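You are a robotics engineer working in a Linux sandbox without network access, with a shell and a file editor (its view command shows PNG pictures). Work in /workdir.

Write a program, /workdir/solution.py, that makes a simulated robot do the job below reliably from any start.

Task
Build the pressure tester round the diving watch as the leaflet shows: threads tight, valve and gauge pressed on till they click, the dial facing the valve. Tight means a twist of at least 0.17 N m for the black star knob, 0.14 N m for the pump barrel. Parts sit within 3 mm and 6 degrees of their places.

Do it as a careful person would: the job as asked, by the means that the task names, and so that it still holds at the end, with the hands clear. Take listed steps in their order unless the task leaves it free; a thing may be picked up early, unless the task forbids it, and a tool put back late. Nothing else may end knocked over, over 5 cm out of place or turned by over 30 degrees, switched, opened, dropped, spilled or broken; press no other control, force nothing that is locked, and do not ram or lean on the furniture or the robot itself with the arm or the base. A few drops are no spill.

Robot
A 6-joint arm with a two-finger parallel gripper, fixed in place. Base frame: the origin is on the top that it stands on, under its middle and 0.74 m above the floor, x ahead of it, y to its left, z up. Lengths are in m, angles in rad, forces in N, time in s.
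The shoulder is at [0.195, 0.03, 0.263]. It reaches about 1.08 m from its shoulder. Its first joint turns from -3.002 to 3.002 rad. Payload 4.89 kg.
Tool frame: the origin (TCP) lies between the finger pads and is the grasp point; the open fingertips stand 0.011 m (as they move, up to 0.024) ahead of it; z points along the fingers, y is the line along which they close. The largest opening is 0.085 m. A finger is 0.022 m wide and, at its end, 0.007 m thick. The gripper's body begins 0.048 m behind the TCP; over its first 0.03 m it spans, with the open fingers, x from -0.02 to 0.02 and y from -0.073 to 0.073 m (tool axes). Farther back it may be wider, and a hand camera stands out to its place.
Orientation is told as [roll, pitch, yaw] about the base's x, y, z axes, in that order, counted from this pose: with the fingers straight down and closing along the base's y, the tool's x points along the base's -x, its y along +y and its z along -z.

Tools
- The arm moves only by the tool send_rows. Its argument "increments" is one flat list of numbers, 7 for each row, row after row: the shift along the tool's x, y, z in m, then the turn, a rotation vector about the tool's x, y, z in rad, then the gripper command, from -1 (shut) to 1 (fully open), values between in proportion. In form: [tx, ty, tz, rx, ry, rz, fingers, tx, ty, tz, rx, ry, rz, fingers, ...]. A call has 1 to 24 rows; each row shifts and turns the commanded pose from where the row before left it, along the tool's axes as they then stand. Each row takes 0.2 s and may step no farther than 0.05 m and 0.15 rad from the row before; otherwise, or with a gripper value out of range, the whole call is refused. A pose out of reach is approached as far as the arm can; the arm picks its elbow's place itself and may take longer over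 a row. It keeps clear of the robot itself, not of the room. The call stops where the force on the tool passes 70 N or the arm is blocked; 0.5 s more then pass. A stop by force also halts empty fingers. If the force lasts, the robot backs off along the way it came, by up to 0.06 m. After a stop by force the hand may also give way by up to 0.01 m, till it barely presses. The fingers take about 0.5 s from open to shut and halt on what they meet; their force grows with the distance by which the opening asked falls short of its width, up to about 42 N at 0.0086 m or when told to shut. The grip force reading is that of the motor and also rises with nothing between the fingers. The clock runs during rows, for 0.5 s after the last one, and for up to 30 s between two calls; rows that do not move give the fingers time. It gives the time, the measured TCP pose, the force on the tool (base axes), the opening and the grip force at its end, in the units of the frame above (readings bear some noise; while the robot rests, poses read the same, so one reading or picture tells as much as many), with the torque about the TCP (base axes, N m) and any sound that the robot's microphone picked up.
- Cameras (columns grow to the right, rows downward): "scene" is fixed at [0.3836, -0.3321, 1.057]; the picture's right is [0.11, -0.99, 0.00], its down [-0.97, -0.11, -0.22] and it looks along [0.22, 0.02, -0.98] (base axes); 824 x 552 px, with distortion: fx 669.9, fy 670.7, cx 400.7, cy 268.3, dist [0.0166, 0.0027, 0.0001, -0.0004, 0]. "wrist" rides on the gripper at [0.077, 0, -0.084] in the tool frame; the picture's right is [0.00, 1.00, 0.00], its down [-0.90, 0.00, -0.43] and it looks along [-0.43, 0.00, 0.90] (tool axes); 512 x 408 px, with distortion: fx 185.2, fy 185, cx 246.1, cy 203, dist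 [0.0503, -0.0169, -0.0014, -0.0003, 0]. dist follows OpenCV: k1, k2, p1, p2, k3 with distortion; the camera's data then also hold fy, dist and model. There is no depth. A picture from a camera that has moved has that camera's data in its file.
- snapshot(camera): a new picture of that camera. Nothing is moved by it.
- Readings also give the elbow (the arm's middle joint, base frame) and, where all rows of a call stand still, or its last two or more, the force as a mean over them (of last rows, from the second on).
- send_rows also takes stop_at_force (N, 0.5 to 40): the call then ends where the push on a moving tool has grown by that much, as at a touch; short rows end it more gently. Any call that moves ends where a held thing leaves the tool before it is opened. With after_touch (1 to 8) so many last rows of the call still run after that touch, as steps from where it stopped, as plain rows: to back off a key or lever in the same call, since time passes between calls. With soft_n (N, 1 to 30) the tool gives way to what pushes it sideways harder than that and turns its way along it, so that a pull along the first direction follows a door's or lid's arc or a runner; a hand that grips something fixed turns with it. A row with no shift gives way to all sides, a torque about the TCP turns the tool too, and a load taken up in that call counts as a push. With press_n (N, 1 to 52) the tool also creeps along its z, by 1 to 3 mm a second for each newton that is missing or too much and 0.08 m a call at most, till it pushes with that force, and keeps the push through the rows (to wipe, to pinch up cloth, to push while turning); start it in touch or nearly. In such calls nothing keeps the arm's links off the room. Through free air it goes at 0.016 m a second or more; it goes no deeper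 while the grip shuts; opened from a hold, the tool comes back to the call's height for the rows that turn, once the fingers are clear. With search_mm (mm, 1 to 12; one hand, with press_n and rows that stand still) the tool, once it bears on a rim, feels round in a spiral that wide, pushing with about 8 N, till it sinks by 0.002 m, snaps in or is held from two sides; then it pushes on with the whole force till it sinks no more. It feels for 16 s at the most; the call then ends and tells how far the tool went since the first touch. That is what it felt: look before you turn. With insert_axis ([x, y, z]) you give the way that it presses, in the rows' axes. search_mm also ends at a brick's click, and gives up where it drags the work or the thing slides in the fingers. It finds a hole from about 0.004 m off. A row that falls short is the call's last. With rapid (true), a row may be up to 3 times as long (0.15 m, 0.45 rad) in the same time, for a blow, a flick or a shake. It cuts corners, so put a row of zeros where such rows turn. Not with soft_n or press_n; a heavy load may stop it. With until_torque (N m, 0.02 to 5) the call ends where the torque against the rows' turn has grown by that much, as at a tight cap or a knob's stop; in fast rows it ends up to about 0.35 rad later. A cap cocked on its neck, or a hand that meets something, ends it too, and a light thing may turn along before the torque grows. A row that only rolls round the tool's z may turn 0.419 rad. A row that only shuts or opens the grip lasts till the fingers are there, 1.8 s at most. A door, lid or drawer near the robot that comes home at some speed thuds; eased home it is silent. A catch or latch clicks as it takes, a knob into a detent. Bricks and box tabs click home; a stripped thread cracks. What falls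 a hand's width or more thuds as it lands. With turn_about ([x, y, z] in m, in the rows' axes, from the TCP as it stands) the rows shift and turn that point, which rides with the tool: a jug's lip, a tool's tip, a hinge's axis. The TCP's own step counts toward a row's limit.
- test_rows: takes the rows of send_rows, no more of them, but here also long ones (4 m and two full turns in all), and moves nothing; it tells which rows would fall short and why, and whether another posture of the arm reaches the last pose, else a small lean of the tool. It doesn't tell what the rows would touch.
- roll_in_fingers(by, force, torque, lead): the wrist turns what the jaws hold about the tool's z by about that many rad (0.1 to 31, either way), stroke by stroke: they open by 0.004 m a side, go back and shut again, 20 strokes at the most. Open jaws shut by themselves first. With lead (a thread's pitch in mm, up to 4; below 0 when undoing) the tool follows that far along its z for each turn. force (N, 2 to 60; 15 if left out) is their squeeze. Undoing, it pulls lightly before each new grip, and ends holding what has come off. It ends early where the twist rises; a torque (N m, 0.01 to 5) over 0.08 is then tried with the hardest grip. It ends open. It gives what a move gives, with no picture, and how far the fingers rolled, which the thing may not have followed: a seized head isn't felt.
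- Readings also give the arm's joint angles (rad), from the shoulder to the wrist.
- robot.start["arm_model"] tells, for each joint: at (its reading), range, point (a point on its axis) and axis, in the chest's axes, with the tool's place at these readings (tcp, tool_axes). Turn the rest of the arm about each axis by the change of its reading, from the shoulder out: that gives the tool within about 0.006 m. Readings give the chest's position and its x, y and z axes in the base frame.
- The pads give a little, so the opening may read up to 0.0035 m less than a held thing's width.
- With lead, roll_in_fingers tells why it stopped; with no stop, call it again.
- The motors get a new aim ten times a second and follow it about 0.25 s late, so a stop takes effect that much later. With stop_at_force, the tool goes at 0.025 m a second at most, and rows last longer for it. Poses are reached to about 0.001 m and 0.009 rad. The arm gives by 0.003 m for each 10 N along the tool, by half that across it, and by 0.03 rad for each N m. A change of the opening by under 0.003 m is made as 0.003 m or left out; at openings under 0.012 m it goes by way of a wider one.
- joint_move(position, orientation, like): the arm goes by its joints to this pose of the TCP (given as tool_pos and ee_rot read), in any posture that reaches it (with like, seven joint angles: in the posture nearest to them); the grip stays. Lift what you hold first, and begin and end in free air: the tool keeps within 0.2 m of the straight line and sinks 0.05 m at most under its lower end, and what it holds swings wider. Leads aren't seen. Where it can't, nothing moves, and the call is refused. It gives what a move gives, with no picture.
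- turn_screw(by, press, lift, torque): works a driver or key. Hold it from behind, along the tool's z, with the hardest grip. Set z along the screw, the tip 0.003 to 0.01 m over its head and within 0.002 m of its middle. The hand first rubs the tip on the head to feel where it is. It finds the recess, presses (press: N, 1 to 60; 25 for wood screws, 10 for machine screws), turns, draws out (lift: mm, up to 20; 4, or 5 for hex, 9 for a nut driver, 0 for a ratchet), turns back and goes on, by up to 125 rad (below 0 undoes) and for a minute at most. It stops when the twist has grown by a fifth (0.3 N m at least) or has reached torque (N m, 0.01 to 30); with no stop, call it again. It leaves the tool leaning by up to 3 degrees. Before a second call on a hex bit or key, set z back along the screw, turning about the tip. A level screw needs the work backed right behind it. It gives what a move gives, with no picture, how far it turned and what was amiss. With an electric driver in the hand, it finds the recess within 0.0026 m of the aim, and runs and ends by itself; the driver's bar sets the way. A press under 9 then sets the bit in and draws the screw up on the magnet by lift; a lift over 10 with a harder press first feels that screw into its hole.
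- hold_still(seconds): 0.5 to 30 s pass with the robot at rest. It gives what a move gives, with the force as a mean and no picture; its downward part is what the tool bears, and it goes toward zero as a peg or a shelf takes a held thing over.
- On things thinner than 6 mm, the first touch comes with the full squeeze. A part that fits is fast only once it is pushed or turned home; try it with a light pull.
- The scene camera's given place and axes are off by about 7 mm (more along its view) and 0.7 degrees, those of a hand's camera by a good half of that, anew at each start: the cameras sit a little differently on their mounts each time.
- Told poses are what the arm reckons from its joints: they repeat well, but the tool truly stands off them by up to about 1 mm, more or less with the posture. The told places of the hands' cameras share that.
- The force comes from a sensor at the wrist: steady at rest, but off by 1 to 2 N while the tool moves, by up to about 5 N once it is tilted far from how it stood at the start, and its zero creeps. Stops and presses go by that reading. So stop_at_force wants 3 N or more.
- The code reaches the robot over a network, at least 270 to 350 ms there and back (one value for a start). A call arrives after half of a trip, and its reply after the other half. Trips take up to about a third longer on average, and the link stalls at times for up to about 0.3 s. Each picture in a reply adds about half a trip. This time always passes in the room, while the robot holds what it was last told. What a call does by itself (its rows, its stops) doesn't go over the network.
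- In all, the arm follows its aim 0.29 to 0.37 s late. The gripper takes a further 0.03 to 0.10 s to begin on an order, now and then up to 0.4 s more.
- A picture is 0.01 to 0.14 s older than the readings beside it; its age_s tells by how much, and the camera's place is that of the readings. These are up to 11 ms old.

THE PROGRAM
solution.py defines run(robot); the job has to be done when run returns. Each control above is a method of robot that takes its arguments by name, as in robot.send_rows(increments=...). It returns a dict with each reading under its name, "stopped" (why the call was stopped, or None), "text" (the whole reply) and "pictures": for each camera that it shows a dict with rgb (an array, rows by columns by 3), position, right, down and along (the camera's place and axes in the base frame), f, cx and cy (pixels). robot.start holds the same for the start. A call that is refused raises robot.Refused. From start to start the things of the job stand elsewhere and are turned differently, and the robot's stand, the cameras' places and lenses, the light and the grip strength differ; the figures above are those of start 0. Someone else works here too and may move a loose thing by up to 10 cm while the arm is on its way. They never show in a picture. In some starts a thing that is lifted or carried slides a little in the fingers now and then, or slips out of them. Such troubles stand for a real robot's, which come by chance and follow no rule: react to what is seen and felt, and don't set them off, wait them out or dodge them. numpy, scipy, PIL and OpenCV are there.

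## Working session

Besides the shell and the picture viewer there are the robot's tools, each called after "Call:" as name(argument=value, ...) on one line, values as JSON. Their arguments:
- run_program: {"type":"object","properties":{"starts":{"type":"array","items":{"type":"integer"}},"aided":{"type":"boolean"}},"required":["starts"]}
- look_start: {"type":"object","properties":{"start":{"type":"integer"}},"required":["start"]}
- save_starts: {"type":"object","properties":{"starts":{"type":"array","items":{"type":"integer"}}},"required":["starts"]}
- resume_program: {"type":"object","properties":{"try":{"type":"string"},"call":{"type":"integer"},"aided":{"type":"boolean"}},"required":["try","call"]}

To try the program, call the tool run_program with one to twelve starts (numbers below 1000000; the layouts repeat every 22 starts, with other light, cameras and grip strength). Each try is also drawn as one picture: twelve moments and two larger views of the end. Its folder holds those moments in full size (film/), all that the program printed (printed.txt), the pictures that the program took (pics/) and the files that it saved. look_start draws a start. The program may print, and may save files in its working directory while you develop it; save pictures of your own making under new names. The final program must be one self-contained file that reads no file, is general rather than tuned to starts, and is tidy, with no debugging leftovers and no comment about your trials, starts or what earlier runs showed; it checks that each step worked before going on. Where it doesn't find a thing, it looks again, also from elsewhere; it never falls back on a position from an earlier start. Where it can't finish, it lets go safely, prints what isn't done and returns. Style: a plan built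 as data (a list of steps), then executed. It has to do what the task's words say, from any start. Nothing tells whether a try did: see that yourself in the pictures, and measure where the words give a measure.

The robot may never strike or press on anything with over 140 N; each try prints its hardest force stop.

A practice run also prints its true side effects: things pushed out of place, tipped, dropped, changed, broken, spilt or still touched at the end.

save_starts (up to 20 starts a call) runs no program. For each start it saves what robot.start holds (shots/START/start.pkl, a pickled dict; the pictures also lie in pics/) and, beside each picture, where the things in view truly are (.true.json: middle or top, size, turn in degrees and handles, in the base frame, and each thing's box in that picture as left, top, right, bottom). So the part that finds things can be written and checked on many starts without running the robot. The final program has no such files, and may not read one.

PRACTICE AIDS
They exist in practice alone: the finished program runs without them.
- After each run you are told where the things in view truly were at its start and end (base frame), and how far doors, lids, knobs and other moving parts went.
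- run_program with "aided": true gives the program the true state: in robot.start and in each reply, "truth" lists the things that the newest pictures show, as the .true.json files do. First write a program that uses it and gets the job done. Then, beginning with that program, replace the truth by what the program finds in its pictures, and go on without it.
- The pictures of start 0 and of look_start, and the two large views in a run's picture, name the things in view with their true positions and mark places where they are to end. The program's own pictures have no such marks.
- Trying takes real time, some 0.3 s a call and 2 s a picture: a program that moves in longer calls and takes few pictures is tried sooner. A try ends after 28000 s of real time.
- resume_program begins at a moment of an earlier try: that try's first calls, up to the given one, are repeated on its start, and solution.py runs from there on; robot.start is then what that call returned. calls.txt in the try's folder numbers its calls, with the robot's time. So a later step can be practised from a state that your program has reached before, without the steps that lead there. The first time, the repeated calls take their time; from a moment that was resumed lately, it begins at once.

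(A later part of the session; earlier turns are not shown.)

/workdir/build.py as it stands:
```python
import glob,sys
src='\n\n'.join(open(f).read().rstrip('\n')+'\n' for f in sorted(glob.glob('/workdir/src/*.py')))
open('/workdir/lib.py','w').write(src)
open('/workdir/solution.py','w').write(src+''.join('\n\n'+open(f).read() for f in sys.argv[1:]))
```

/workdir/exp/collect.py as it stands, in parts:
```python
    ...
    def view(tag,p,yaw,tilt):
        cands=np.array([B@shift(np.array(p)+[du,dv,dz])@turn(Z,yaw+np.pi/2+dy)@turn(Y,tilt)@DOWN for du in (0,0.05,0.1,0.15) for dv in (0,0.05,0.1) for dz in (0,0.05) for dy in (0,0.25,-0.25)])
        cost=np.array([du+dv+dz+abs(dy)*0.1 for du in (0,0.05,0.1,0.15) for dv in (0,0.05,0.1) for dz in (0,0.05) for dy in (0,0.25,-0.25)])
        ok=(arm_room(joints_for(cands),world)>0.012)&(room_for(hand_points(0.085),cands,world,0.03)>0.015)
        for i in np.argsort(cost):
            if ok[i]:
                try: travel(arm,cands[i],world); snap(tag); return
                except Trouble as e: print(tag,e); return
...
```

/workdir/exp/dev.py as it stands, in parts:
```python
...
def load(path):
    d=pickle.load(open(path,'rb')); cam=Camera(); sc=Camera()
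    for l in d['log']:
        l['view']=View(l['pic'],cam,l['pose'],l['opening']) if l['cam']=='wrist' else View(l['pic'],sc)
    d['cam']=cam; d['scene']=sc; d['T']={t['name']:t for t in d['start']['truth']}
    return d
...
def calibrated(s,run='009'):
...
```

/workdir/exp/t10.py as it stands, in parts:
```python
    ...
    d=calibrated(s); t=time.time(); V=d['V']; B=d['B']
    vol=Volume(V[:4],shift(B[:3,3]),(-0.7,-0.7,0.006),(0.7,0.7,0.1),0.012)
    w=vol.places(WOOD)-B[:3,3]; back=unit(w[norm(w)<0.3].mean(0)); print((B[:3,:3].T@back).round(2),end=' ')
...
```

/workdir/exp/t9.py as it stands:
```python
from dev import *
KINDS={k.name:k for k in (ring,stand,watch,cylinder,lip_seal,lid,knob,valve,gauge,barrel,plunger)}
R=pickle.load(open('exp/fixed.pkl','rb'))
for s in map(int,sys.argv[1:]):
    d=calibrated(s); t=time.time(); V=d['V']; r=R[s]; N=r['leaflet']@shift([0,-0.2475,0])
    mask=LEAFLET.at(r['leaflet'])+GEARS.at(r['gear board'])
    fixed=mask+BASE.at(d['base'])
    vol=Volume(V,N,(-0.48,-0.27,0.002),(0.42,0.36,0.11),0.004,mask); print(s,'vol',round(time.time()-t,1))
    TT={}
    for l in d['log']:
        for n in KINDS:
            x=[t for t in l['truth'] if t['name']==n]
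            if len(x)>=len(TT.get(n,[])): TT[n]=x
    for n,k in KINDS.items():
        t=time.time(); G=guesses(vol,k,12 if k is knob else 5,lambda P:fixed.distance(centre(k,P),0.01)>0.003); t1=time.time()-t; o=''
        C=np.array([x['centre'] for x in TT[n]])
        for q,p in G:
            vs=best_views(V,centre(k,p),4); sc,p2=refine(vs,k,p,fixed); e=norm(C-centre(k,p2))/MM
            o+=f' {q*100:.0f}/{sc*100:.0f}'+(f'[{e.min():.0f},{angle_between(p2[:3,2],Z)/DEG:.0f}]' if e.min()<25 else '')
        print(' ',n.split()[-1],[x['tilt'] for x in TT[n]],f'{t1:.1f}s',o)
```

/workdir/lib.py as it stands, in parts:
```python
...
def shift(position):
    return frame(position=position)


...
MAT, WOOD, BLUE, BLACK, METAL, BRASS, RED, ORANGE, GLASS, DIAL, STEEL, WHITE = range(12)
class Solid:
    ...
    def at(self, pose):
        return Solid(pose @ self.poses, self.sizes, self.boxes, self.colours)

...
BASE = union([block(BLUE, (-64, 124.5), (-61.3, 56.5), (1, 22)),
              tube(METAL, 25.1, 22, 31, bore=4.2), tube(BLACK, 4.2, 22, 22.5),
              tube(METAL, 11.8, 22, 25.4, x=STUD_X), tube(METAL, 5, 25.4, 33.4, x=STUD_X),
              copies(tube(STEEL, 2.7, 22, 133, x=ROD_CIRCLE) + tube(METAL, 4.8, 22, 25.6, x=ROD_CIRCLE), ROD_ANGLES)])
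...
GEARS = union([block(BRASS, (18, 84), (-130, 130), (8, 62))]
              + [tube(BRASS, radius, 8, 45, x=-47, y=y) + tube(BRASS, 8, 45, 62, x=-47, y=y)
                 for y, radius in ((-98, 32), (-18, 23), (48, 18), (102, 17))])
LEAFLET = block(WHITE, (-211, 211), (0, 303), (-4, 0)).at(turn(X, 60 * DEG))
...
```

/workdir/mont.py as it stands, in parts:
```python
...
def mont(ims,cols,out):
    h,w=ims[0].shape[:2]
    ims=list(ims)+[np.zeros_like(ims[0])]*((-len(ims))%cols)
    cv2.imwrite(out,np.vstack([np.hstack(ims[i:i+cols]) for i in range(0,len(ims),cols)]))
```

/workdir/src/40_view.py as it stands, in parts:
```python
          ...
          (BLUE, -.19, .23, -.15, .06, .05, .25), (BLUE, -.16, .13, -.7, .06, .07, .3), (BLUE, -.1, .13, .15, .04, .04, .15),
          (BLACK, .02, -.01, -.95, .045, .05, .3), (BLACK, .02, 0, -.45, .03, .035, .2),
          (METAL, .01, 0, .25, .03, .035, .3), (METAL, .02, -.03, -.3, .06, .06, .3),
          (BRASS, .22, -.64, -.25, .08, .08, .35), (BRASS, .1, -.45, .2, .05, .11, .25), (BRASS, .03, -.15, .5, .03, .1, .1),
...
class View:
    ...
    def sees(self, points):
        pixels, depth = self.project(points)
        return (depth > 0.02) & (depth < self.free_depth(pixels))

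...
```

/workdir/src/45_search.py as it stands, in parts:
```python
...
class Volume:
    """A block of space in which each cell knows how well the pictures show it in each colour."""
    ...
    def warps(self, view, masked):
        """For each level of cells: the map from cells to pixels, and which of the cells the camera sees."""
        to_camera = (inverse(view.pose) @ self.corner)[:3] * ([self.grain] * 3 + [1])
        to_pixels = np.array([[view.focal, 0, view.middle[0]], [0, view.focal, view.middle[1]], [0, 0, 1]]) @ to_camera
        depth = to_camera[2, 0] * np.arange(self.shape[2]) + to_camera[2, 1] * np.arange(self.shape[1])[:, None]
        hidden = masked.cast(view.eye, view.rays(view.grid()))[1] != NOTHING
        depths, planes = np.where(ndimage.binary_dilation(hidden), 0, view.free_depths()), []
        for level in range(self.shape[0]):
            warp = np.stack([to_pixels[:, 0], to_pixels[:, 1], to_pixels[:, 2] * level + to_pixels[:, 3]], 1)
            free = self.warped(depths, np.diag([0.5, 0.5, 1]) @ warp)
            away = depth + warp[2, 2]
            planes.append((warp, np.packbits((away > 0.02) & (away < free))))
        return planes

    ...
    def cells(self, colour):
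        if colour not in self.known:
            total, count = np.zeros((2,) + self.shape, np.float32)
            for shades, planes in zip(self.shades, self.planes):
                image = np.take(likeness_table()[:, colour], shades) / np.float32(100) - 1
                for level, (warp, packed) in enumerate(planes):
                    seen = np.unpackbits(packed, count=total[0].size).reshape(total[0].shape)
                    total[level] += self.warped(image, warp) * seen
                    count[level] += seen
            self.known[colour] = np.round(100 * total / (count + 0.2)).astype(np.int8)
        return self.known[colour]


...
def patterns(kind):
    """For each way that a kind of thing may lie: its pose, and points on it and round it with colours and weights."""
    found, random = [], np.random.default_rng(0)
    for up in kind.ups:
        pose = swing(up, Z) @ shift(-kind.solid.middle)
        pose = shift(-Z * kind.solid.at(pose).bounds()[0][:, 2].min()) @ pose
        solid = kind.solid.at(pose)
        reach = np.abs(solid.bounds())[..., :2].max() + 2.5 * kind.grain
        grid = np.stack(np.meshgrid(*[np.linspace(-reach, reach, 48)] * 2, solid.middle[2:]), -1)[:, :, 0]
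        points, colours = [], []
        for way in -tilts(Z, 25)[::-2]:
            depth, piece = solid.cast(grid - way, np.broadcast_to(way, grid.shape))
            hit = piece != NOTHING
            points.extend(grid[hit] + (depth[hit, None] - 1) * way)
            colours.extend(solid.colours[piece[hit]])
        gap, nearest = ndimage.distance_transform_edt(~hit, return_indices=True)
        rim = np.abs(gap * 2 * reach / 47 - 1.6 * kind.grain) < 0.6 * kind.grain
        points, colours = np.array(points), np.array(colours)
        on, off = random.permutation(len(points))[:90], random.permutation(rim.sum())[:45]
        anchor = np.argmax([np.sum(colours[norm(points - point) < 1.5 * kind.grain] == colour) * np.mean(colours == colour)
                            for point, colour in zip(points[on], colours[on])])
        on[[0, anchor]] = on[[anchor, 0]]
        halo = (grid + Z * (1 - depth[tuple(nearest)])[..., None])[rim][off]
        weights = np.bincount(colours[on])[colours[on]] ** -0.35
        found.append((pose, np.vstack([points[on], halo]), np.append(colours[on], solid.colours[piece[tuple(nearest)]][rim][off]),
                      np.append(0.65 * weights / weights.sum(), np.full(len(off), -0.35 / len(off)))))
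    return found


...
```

```bash
cd /workdir && python3 - <<'EOF'
s=open('/workdir/src/40_view.py').read()
s=s.replace("(BLACK, .02, 0, -.45, .03, .035, .2),","(BLACK, .02, 0, -.45, .03, .035, .2),\n          (BLACK, .09, -.12, -.65, .04, .05, .2), (BLACK, -.05, -.08, -.65, .035, .04, .2),")
open('/workdir/src/40_view.py','w').write(s)
s=open('/workdir/src/45_search.py').read()
s=s.replace("planes.append((warp, np.packbits((away > 0.02) & (away < free))))","planes.append((warp, np.where((away > 0.02) & (away < free), np.minimum(view.focal / away, 1500) ** 2 / 1e4, 0).astype(np.uint8)))")
s=s.replace("and which of the cells the camera sees.","and how well the camera sees each cell.")
s=s.replace('''(warp, packed) in enumerate(planes):
                    seen = np.unpackbits(packed, count=total[0].size).reshape(total[0].shape)
''','''(warp, seen) in enumerate(planes):
''').replace("(count + 0.2)","(count + 5)")
s=s.replace("points, colours = np.array(points), np.array(colours)","points, colours = np.array(points)[np.not_equal(colours, STEEL)], np.array(colours)[np.not_equal(colours, STEEL)]")
open('/workdir/src/45_search.py','w').write(s)
s=open('/workdir/exp/t9.py').read()
s=s.replace("mask=LEAFLET.at(r['leaflet'])+GEARS.at(r['gear board'])","mask=LEAFLET.at(r['leaflet'])+GEARS.at(r['gear board'])+BASE[:5].at(d['base'])")
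open('/workdir/exp/t9.py','w').write(s)
s=open('/workdir/exp/t10.py').read()
s=s.replace("vol=Volume(V[:4],","vol=Volume(V,")
open('/workdir/exp/t10.py','w').write(s)
EOF
python3 build.py; python3 exp/t10.py | grep '^\[' | cut -c17-70 | tr '\n' ' '; cat > exp/t12.py <<'EOF'
from dev import *
R=pickle.load(open('exp/fixed.pkl','rb')); ims=[]
for s in map(int,sys.argv[1:]):
    d=calibrated(s); V=d['V']; r=R[s]; N=r['leaflet']@shift([0,-0.2475,0])
    mask=LEAFLET.at(r['leaflet'])+GEARS.at(r['gear board'])+BASE[:5].at(d['base'])
    vol=Volume(V,N,(-0.48,-0.27,0.002),(0.42,0.36,0.11),0.004,mask)
    f=lambda c,a,b:np.clip(vol.cells(c)[a:b].max(0)[::-1].astype(int)+100,0,200)*255//200
    for im in (np.stack([f(DIAL,1,6),f(METAL,1,6),f(BLACK,1,6)],-1),np.stack([f(GLASS,1,10),f(GLASS,10,24),f(RED,0,26)],-1)): ims.append(cv2.resize(im.astype(np.uint8),None,fx=2.2,fy=2.2))
mont(ims,2,'v/a.png')
EOF
rm -f v/a.png; python3 exp/t12.py 0 2 8
```

```text
 0 0.8 | 0.40 0.57 [-40.06 344.59] 0.2 | 0.25 0.32 [   08] 1 1.2 | 0.42 0.62 [  7.43 253.42] 0.1 | 0.34 0.41   2 0.9 | 0.43 0.65 [  1.29 330.36] -0.1 | 0.28 0.65 [   3 1.1 | 0.38 0.53 [ -8.57 240.54] 0.2 | 0.26 0.35 [ 4  4 0.9 | 0.40 0.38 [  4.77 253.93] -1.3 | 0.37 0.38 [   5 1.3 | 0.42 0.64 [-15.54 244.51] 1.0 | 0.32 0.42 [ 3 06] 6 1.0 | 0.37 0.62 [-10.8  335.74] -0.3 | 0.30 0.62  7 0.9 | 0.47 0.65 [  0.86 246.79] -0.1 | 0.32 0.44 [   8 0.9 | 0.44 0.64 [-26.19 284.75] 1.8 | 0.31 0.40 [ 2 08] 9 1.0 | 0.41 0.60 [  8.71 242.99] 1.2 | 0.28 0.18   10 1.2 | 0.43 0.66 [  0.88 246.61] 0.0 | 0.31 0.44 [  
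```

View /workdir/v/a.png

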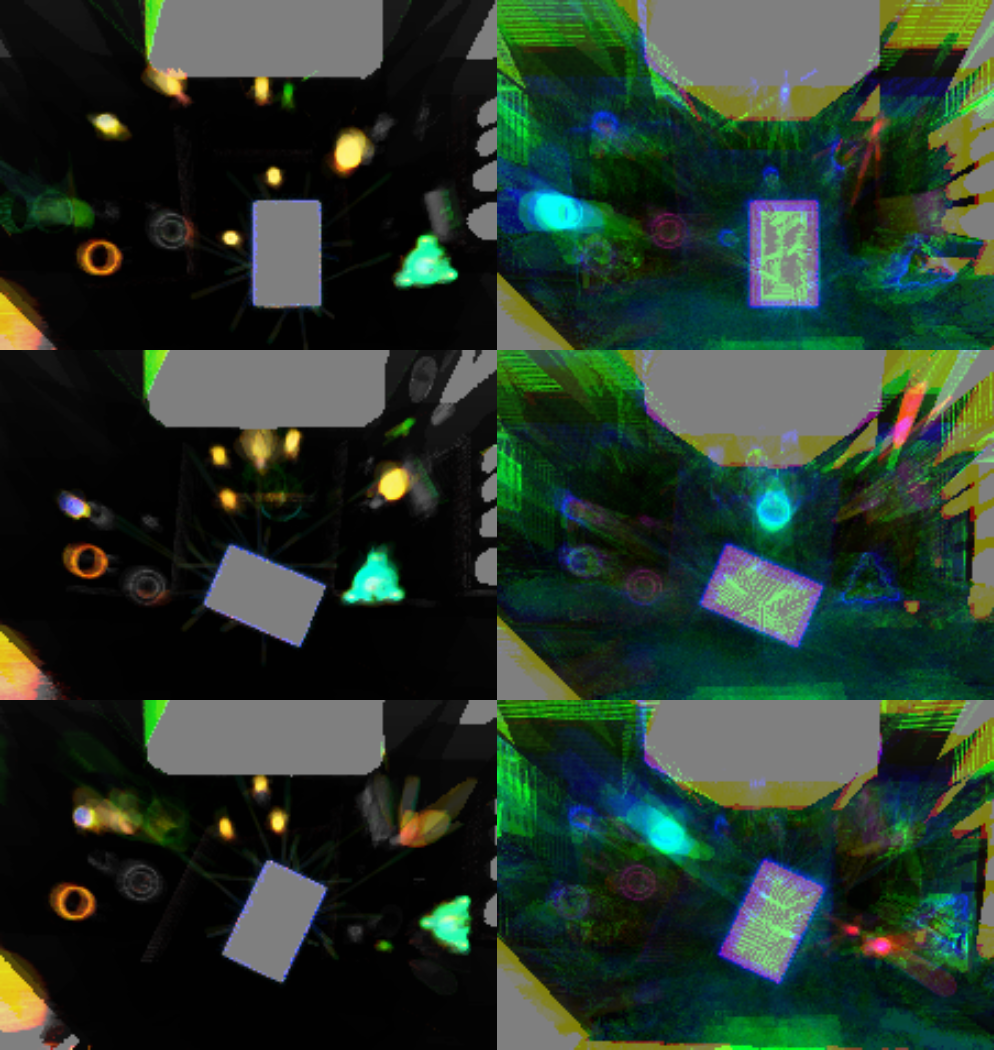

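```bash
cd /workdir && ls && wc -l src/*.py && cat build.py
```

```text
build.py
exp
lib.py
mont.py
pics
runs
shots
solution.py
src
start0
v
  101 src/00_head.py
  206 src/10_solid.py
  131 src/20_robot.py
  166 src/25_arm.py
   85 src/30_parts.py
  245 src/40_view.py
  136 src/45_search.py
 1070 total
import glob,sys
src='\n\n'.join(open(f).read().rstrip('\n')+'\n' for f in sorted(glob.glob('/workdir/src/*.py')))
open('/workdir/lib.py','w').write(src)
open('/workdir/solution.py','w').write(src+''.join('\n\n'+open(f).read() for f in sys.argv[1:]))
```

```bash
cd /workdir && cat src/00_head.py src/10_solid.py src/20_robot.py
```

```text
"""Builds the pressure tester round the diving watch, in the leaflet's order.

Every thing is modelled as a union of tubes and boxes. The same models serve to find the things in
the pictures, to choose grips and to keep the hand clear. Lengths are in m, but the tables of shapes
are in mm. Poses are 4 x 4 matrices in the robot's base frame.
"""
import heapq
import itertools
from dataclasses import dataclass, field
from functools import cached_property, lru_cache

import cv2
import numpy as np
from scipy import ndimage
from scipy.linalg import block_diag
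from scipy.spatial.transform import Rotation

MM = 0.001
DEG = np.pi / 180
X, Y, Z = np.eye(3)


class Trouble(Exception):
    """Something did not go as planned; the step may be tried again."""


# ---------------------------------------------------------------- poses

def frame(rotation=np.eye(3), position=(0, 0, 0)):
    rotation, position = np.asarray(rotation, float), np.asarray(position, float)
    pose = np.zeros(np.broadcast_shapes(rotation.shape[:-2], position.shape[:-1]) + (4, 4))
    pose[..., :3, :3], pose[..., :3, 3], pose[..., 3, 3] = rotation, position, 1
    return pose


def shift(position):
    return frame(position=position)


def turn(axis, angle):
    vector = np.asarray(angle, float)[..., None] * np.asarray(axis, float)
    return frame(Rotation.from_rotvec(vector.reshape(-1, 3)).as_matrix().reshape(vector.shape + (3,)))


def inverse(pose):
    rotation = np.swapaxes(pose[..., :3, :3], -1, -2)
    return frame(rotation, -(rotation @ pose[..., :3, 3:])[..., 0])


def apply(pose, points):
    return points @ np.swapaxes(pose[..., :3, :3], -1, -2) + pose[..., None, :3, 3]


def spot(pose, point):
    return pose[..., :3, :3] @ np.asarray(point, float) + pose[..., :3, 3]


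def to_step(pose):
    """A pose as six numbers: its shift and its rotation vector."""
    return np.concatenate([pose[..., :3, 3], Rotation.from_matrix(pose[..., :3, :3]).as_rotvec()], -1)


def from_step(step):
    return frame(Rotation.from_rotvec(step[..., 3:]).as_matrix(), step[..., :3])


def norm(vectors):
    return np.linalg.norm(vectors, axis=-1)


def unit(vectors):
    return vectors / np.maximum(norm(vectors), 1e-12)[..., None]


def angle_between(a, b):
    return np.arccos(np.clip((unit(a) * unit(b)).sum(-1), -1, 1))


def swing(a, b):
    """The least turn that takes direction a to direction b."""
    axis = np.cross(a, b)
    return turn(unit(axis) if norm(axis) > 1e-9 else X, angle_between(a, b))


def heading(pose):
    return np.arctan2(pose[1, 0], pose[0, 0])


def wrap(angle, period=2 * np.pi):
    return (angle + period / 2) % period - period / 2


def round_about(count):
    return np.arange(count) * 2 * np.pi / count


def along(start, end, count):
    """Poses on the straight way from start to end, both included."""
    share = np.linspace(0, 1, count)[:, None]
    turned = Rotation.from_rotvec(share * to_step(inverse(start) @ end)[3:]).as_matrix()
    return frame(start[:3, :3] @ turned, start[:3, 3] + share * (end[:3, 3] - start[:3, 3]))
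# ---------------------------------------------------------------- solids

NOTHING = -1
MAT, WOOD, BLUE, BLACK, METAL, BRASS, RED, ORANGE, GLASS, DIAL, STEEL, WHITE = range(12)


class Solid:
    """A union of boxes (half sizes) and tubes (outer radius, inner radius, half height)."""

    def __init__(self, poses=np.zeros((0, 4, 4)), sizes=np.zeros((0, 3)), boxes=(), colours=()):
        self.poses, self.sizes = np.asarray(poses, float), np.asarray(sizes, float)
        self.boxes, self.colours = np.asarray(boxes, bool), np.asarray(colours, int)
        self.cache = {}

    def __len__(self):
        return len(self.boxes)

    def __add__(self, other):
        return union([self, other])

    def __getitem__(self, which):
        return Solid(self.poses[which], self.sizes[which], self.boxes[which], self.colours[which])

    def at(self, pose):
        return Solid(pose @ self.poses, self.sizes, self.boxes, self.colours)

    def bounds(self):
        """The lower and upper corners of an upright box round each piece."""
        axes = np.abs(self.poses[:, :3, :3])
        of_box = (axes @ self.sizes[..., None])[..., 0]
        of_tube = axes[..., 2] * self.sizes[:, 2:] + np.sqrt(np.abs(1 - axes[..., 2] ** 2)) * self.sizes[:, :1]
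        half = np.where(self.boxes[:, None], of_box, of_tube)
        return self.poses[:, :3, 3] - half, self.poses[:, :3, 3] + half

    def within(self, low, high):
        lows, highs = self.bounds()
        return self[np.all((lows < high) & (highs > low), 1)]

    def between(self, start, end, radius):
        """The pieces that may come within a radius of the line from start to end."""
        middles, line = self.poses[:, :3, 3] - start, end - start
        off = norm(middles - np.clip(middles @ line / (line @ line), 0, 1)[:, None] * line)
        return self[off < radius + norm(self.sizes)]

    def distance(self, points, cap):
        """The distance of each point from the solid, negative inside it and no more than cap."""
        flat = points.reshape(-1, 3)
        result = np.full(len(flat), float(cap))
        if not len(flat):
            return result.reshape(points.shape[:-1])
        x, y, z = np.ascontiguousarray(flat.T)
        near = self.within(np.array([x.min(), y.min(), z.min()]) - cap, np.array([x.max(), y.max(), z.max()]) + cap)
        lows, highs = near.bounds()
        for pose, size, is_box, low, high in zip(near.poses, near.sizes, near.boxes, lows - cap, highs + cap):
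            index = np.flatnonzero((z < high[2]) & (x > low[0]) & (x < high[0]) & (y > low[1]) & (y < high[1]))
            local = np.abs(pose[:3, :3].T @ (flat[index] - pose[:3, 3]).T)
            if is_box:
                beyond = local - size[:, None]
            else:
                radius = np.hypot(local[0], local[1])
                across = np.maximum(radius - size[0], size[1] - radius) if size[1] else radius - size[0]
                beyond = np.stack([across, local[2] - size[2]])
            gap = np.sqrt((np.maximum(beyond, 0) ** 2).sum(0)) + np.minimum(beyond.max(0), 0)
            result[index] = np.minimum(result[index], gap)
        return result.reshape(points.shape[:-1])

    def cast(self, origin, rays):
        """For rays from an origin: how far each goes till it meets a piece, and which piece that is."""
        origin = np.broadcast_to(origin, rays.shape).reshape(-1, 3).T.astype(np.float32)
        flat = rays.reshape(-1, 3).T.astype(np.float32)
        depth, piece = np.full(flat.shape[1], np.inf, np.float32), np.full(flat.shape[1], NOTHING)
        back = inverse(self.poses).astype(np.float32)
        with np.errstate(all="ignore"):
            for number, (pose, size, is_box) in enumerate(zip(back, self.sizes.astype(np.float32), self.boxes)):
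                start, way = pose[:3, :3] @ origin + pose[:3, 3:], pose[:3, :3] @ flat + np.float32(2e-6)
                slabs = slice(0, 3) if is_box else slice(2, 3)
                middle, half = -start[slabs] / way[slabs], np.abs(size[slabs, None] / way[slabs])
                enter, leave = (middle - half).max(0), (middle + half).min(0)
                if not is_box:
                    square = way[0] ** 2 + way[1] ** 2
                    middle = -(start[0] * way[0] + start[1] * way[1]) / square
                    miss = (start[0] * way[1] - start[1] * way[0]) ** 2 / square
                    half = np.sqrt((size[0] ** 2 - miss) / square)
                    enter, leave = np.maximum(enter, middle - half), np.minimum(leave, middle + half)
                    if size[1]:
                        half = np.sqrt((size[1] ** 2 - miss) / square)
                        enter = np.where(np.abs(enter - middle) < half, middle + half, enter)
                hit = (enter < leave) & (enter > 0) & (enter < depth)
                depth[hit], piece[hit] = enter[hit], number
        return depth.reshape(rays.shape[:-1]), piece.reshape(rays.shape[:-1])

    def colour_of(self, piece):
        return np.append(self.colours, NOTHING)[piece]

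    def edges(self, spacing):
        """Points on the pieces' sharp edges, with the edges' directions and the pieces' numbers."""
        if ("edges", spacing) not in self.cache:
            found = []
            for number, (pose, size, is_box) in enumerate(zip(self.poses, self.sizes, self.boxes)):
                lines = []
                if is_box:
                    for axis, a, b in itertools.product(range(3), (-1, 1), (-1, 1)):
                        share = spread(size[axis], spacing)
                        points = np.roll(np.stack([share, a + 0 * share, b + 0 * share], 1), axis, 1) * size
                        lines.append((points, np.tile(np.eye(3)[axis], (len(share), 1))))
                else:
                    for radius, side in itertools.product(size[:2][size[:2] > 0], (-1, 1)):
                        angle = round_about(max(8, int(2 * np.pi * radius / spacing)))
                        out = np.stack([np.cos(angle), np.sin(angle), 0 * angle], 1)
                        lines.append((out * radius + Z * side * size[2], np.cross(Z, out)))
                found += [(apply(pose, points), way @ pose[:3, :3].T, np.full(len(way), number)) for points, way in lines]
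            points, ways, pieces = (np.concatenate(column) for column in zip(*found))
            first = unit(np.cross(ways, (0.36, 0.48, 0.8)))
            angles = round_about(16)[:, None, None]
            circle = points + 0.2 * MM * (np.cos(angles) * first + np.sin(angles) * np.cross(ways, first))
            filled = np.stack([self[self.colours == colour].distance(circle, MM) < 0 for colour in set(self.colours)])
            share, own_share = filled.any(0).mean(0), filled.mean(1).max(0)
            true = (share < 0.9) & ((np.abs(share - 0.5) > 0.15) | (own_share < 0.35))
            true &= np.isin(np.arange(len(points)), np.unique(np.round(points / MM, 1), axis=0, return_index=True)[1])
            self.cache["edges", spacing] = points[true], ways[true], pieces[true]
        return self.cache["edges", spacing]

    def outline(self, eye, spacing):
        """The sharp edges, and the lines along which the tubes' walls turn away from the eye."""
        found = [self.edges(spacing)]
        for number in np.flatnonzero(~self.boxes):
            pose, size = self.poses[number], self.sizes[number]
            local = pose[:3, :3].T @ (eye - pose[:3, 3])
            if np.hypot(*local[:2]) > 1.2 * size[0] and size[2] > spacing / 2:
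                share = spread(size[2], spacing)[:, None]
                for side in (-1, 1):
                    angle = np.arctan2(local[1], local[0]) + side * np.arccos(size[0] / np.hypot(*local[:2]))
                    points = size[0] * np.array([np.cos(angle), np.sin(angle), 0]) + share * size[2] * Z
                    found.append((apply(pose, points), np.tile(pose[:3, 2], (len(share), 1)), np.full(len(share), number)))
        return [np.concatenate(column) for column in zip(*found)]

    @cached_property
    def middle(self):
        lows, highs = self.bounds()
        return (lows.min(0) + highs.max(0)) / 2

    @cached_property
    def centred(self):
        return self.at(shift(-self.middle))

    @cached_property
    def extent(self):
        """How far the solid reaches from its origin."""
        return norm(np.abs(self.bounds()).max((0, 1)))

    @cached_property
    def spacing(self):
        """A spacing of points that suits the solid's size."""
        lows, highs = self.bounds()
        return max(1.5 * MM, norm(highs.max(0) - lows.min(0)) / 60)

    def skin(self, spacing):
        """Points all over the solid's surface, its corners among them."""
        if ("skin", spacing) not in self.cache:
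            found = []
            for pose, size, is_box in zip(self.poses, self.sizes, self.boxes):
                grids = [np.linspace(-half, half, int(np.ceil(2 * half / spacing)) + 1) for half in size]
                if is_box:
                    points = np.stack(np.meshgrid(*grids), -1).reshape(-1, 3)
                    points = points[np.any(np.abs(points) > size - 1e-9, 1)]
                else:
                    radii = np.linspace(size[1], size[0], int(np.ceil((size[0] - size[1]) / spacing)) + 1)
                    rings = [(r, z) for r in radii for z in grids[2] if r == size[0] or abs(z) > size[2] - 1e-9]
                    points = np.array([(r * np.cos(a), r * np.sin(a), z) for r, z in rings
                                       for a in round_about(max(8, int(2 * np.pi * r / spacing)) if r else 1)])
                found.append(apply(pose, points))
            points = np.concatenate(found)
            self.cache["skin", spacing] = points[self.distance(points, MM) > -0.5 * MM]
        return self.cache["skin", spacing]


def spread(half, spacing):
    count = max(1, int(round(2 * half / spacing)))
    return (np.arange(count) + 0.5) / count * 2 - 1


def union(solids):
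    solids = [Solid()] + list(solids)
    return Solid(*[np.concatenate([getattr(s, name) for s in solids]) for name in ("poses", "sizes", "boxes", "colours")])


def tube(colour, radius, low, high, bore=0.0, x=0.0, y=0.0):
    return Solid([shift(np.array([x, y, (low + high) / 2]) * MM)], [np.array([radius, bore, (high - low) / 2]) * MM],
                 [False], [colour])


def block(colour, xs, ys, zs):
    spans = np.array([xs, ys, zs]) * MM
    return Solid([shift(spans.mean(1))], [np.abs(spans[:, 1] - spans[:, 0]) / 2], [True], [colour])


def bar(colour, start, end, across, width, thickness):
    """A box from start to end; its width lies along the direction across."""
    start, end = np.array(start, float), np.array(end, float)
    way, length = unit(end - start), norm(end - start)
    pose = frame(np.stack([across, np.cross(way, across), way], 1), start * MM)
    return block(colour, (-width / 2, width / 2), (-thickness / 2, thickness / 2), (0, length)).at(pose)


def copies(solid, angles):
    return union(solid.at(turn(Z, angle)) for angle in angles)
# ---------------------------------------------------------------- the robot's shape

WIDEST = 0.085
SHOULDER = np.array([0.06, 0, 0.263])
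UPPER_ARM, FOREARM, SIDESTEP, WRIST, HAND = 0.425, 0.392, 0.134, 0.1, 0.242
JOINT_LOW = np.array([-2.967, -1.658, 0.035, -1.152, 0.25, -3.054])
JOINT_HIGH = np.array([2.967, 1.955, 2.862, 4.765, 2.89, 3.054])
DOWN = frame(np.diag([-1.0, 1, -1]))
ROBOT_PLATE = block(BLACK, (-130, 150), (-210, 130), (58, 102))
ROBOT_BODY = ROBOT_PLATE + tube(BLACK, 30, 0, 1500, x=-89, y=-171)
ROBOT_COLUMN = tube(BLACK, 84, 60, 310, x=60)
CAMERA_HOUSING = (bar(BLACK, (88.5, 0, -114), (77, 0, -90), Y, 38, 28)
                  + bar(BLACK, (36, 0, -126), (74, 0, -108), Y, 20, 14))


def fingertip(opening):
    """How far the fingertips stand ahead of the TCP."""
    return min(np.sqrt(0.05715 ** 2 - (opening / 2 - 0.0049) ** 2) - 0.0320, 0.0246)


@lru_cache(None)
def gripper_shape(opening_mm):
    half, tip = opening_mm / 2, fingertip(opening_mm * MM) / MM
    knee = (0, np.interp(opening_mm, (0, 60, 85), (57, 66, 67.5)), np.interp(opening_mm, (0, 60, 85), (-64, -82, -89)))
    ankle = (0, half + 26, tip - 50)
    finger = union([block(BLACK, (-11, 11), (half, half + 7), (tip - 37.5, tip)),
                    block(BLACK, (-8, 8), (half + 7, half + 14), (tip - 42, tip - 6)),
                    block(BLACK, (-13.5, 13.5), (half + 1, half + 34), (tip - 56, tip - 41)),
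                    bar(BLACK, (0, 12.7, -80), (0, half + 7.5, tip - 43), X, 38, 14),
                    bar(BLACK, ankle, knee, X, 27, 17),
                    bar(BLACK, (0, 30, -84), np.add(knee, (0, 7, 0)), X, 25, 20)])
    return union([copies(finger, (0, np.pi)), block(BLACK, (-15, 15), (-44, 44), (-106, -68)),
                  block(BLACK, (-15, 15), (-28, 28), (-68, -49)), tube(BLACK, 38.5, -200, -106),
                  block(BLACK, (-56, -31), (-17, 17), (-123, -86))])


def gripper(opening):
    return gripper_shape(int(round(np.clip(opening, 0, WIDEST) / MM)))


@lru_cache(None)
def hand_shape_points(opening_mm, fine):
    solid = gripper_shape(opening_mm) + CAMERA_HOUSING
    points = np.concatenate([solid[[0, 1, 6, 7]].skin(3 * MM), solid.skin(6 * MM)]) if fine else solid.skin(24 * MM)
    return points[np.unique(np.round(points / (2 * MM)), axis=0, return_index=True)[1]]


def hand_points(opening, fine=False):
    return hand_shape_points(int(round(np.clip(opening, 0, WIDEST) / MM)), fine)


def links(joints):
    """The tool's poses, and the arm's corners from the shoulder to the wrist, for rows of joint angles."""
    pan, lift, bend, pitch, yaw, roll = np.atleast_2d(joints).T[..., None]
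    out = np.cos(pan) * X + np.sin(pan) * Y
    side = np.cross(Z, out)
    elbow = SHOULDER + UPPER_ARM * (np.sin(lift) * out + np.cos(lift) * Z)
    first = elbow + FOREARM * (np.sin(lift + bend) * out + np.cos(lift + bend) * Z)
    droop = lift + bend - pitch
    ahead = np.cos(droop) * out - np.sin(droop) * Z
    second = first + SIDESTEP * side
    third = second + WRIST * ahead
    z = np.cos(yaw) * side - np.sin(yaw) * np.cross(ahead, side)
    x = -ahead * np.cos(roll) - np.cross(z, ahead) * np.sin(roll)
    corners = (SHOULDER + 0.135 * side, elbow + 0.135 * side, elbow + 0.019 * side, first + 0.019 * side, first, second, third)
    return frame(np.stack([x, np.cross(z, x), z], -1), third + HAND * z), corners


def joints_for(poses):
    """Joint angles for tool poses, in the posture that the arm starts in; NaN where there are none."""
    poses = poses.reshape(-1, 4, 4)
    x, z = poses[:, :3, 0], poses[:, :3, 2]
    wrist = poses[:, :3, 3] - HAND * z - SHOULDER
    with np.errstate(invalid="ignore"):
        pan = np.arctan2(wrist[:, 1], wrist[:, 0]) - np.arcsin(SIDESTEP / np.hypot(wrist[:, 0], wrist[:, 1]))
        out = np.cos(pan)[:, None] * X + np.sin(pan)[:, None] * Y
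        yaw = np.arccos((z * np.cross(Z, out)).sum(1))
        droop = np.arctan2(-(z * out).sum(1), -z[:, 2])
        ahead = np.cos(droop)[:, None] * out - np.sin(droop)[:, None] * Z
        far, high = (wrist * out).sum(1) - WRIST * np.cos(droop), wrist[:, 2] + WRIST * np.sin(droop)
        bend = np.arccos((far ** 2 + high ** 2 - UPPER_ARM ** 2 - FOREARM ** 2) / (2 * UPPER_ARM * FOREARM))
        lift = np.arctan2(far, high) - np.arctan2(FOREARM * np.sin(bend), UPPER_ARM + FOREARM * np.cos(bend))
        pitch = wrap(lift + bend - droop - 1.8) + 1.8
        roll = np.arctan2(-(np.cross(z, ahead) * x).sum(1), -(ahead * x).sum(1))
    return np.stack([pan, lift, bend, pitch, yaw, roll], 1)


ARM_LINKS = ((0, 1, 8, 0.080), (2, 3, 12, 0.070), (4, 5, 4, 0.066), (5, 6, 3, 0.057))
HAND_BALLS = np.array([(0, s * 68, z, 24) for s in (1, -1) for z in (-89, -65, -42)]
                      + [(0, s * 47, z, 15) for s in (1, -1) for z in (-20, 5)]
                      + [(83, 0, -102, 24), (-43, 0, -104, 26)] + [(0, 0, z, 45) for z in (-85, -130, -180, -230)]) * MM


def arm_balls(corners):
    """Balls that cover the arm's links: their middles and their radii."""
    middles = [corners[a] + (corners[b] - corners[a]) * share for a, b, count, _ in ARM_LINKS
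               for share in np.linspace(0, 1, count)]
    return np.stack(middles, 1), np.concatenate([[radius] * count for _, _, count, radius in ARM_LINKS])


def off_line(points, start, end):
    line, offset = (end - start)[:, None], points - start[:, None]
    return norm(offset - np.clip((offset * line).sum(-1) / (line * line).sum(-1), 0, 1)[..., None] * line)


def arm_room(joints, world, cap=0.03):
    """The least gap that the arm keeps from the robot itself and from the world; -1 beyond its joints' ranges."""
    room = np.full(len(joints), -1.0)
    slack = np.minimum(joints - JOINT_LOW, JOINT_HIGH - joints)
    valid = np.all(slack > 0.03, 1) & (joints[:, 2] > 0.2)
    if valid.any():
        poses, corners = links(joints[valid])
        arm, arm_radii = arm_balls(corners)
        balls = np.concatenate([arm, apply(poses, HAND_BALLS[:, :3])], 1)
        radii = np.concatenate([arm_radii, HAND_BALLS[:, 3]])
        outer, hand = slice(20, None), slice(len(arm_radii), None)
        gaps = [ROBOT_BODY.distance(balls, 0.12) - radii,
                ROBOT_COLUMN.distance(balls[:, 10:], 0.12) - radii[10:],
                off_line(balls[:, outer], corners[0], corners[1]) - 0.074 - radii[outer],
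                off_line(balls[:, hand], corners[2], corners[3]) - 0.052 - radii[hand],
                world.distance(arm[:, 7:], 0.12) - arm_radii[7:] - 0.005]
        room[valid] = np.minimum(np.concatenate(gaps, 1).min(1), cap)
    return room


def room_for(points, poses, world, cap):
    """The least gap between points that ride on the tool and the world, for each of the tool's poses."""
    poses = poses.reshape(-1, 4, 4)
    batch = max(1, 150000 // len(points))
    gaps = [world.distance(apply(poses[i:i + batch], points), cap).min(1) for i in range(0, len(poses), batch)]
    return np.concatenate(gaps) if gaps else np.zeros(0)
```

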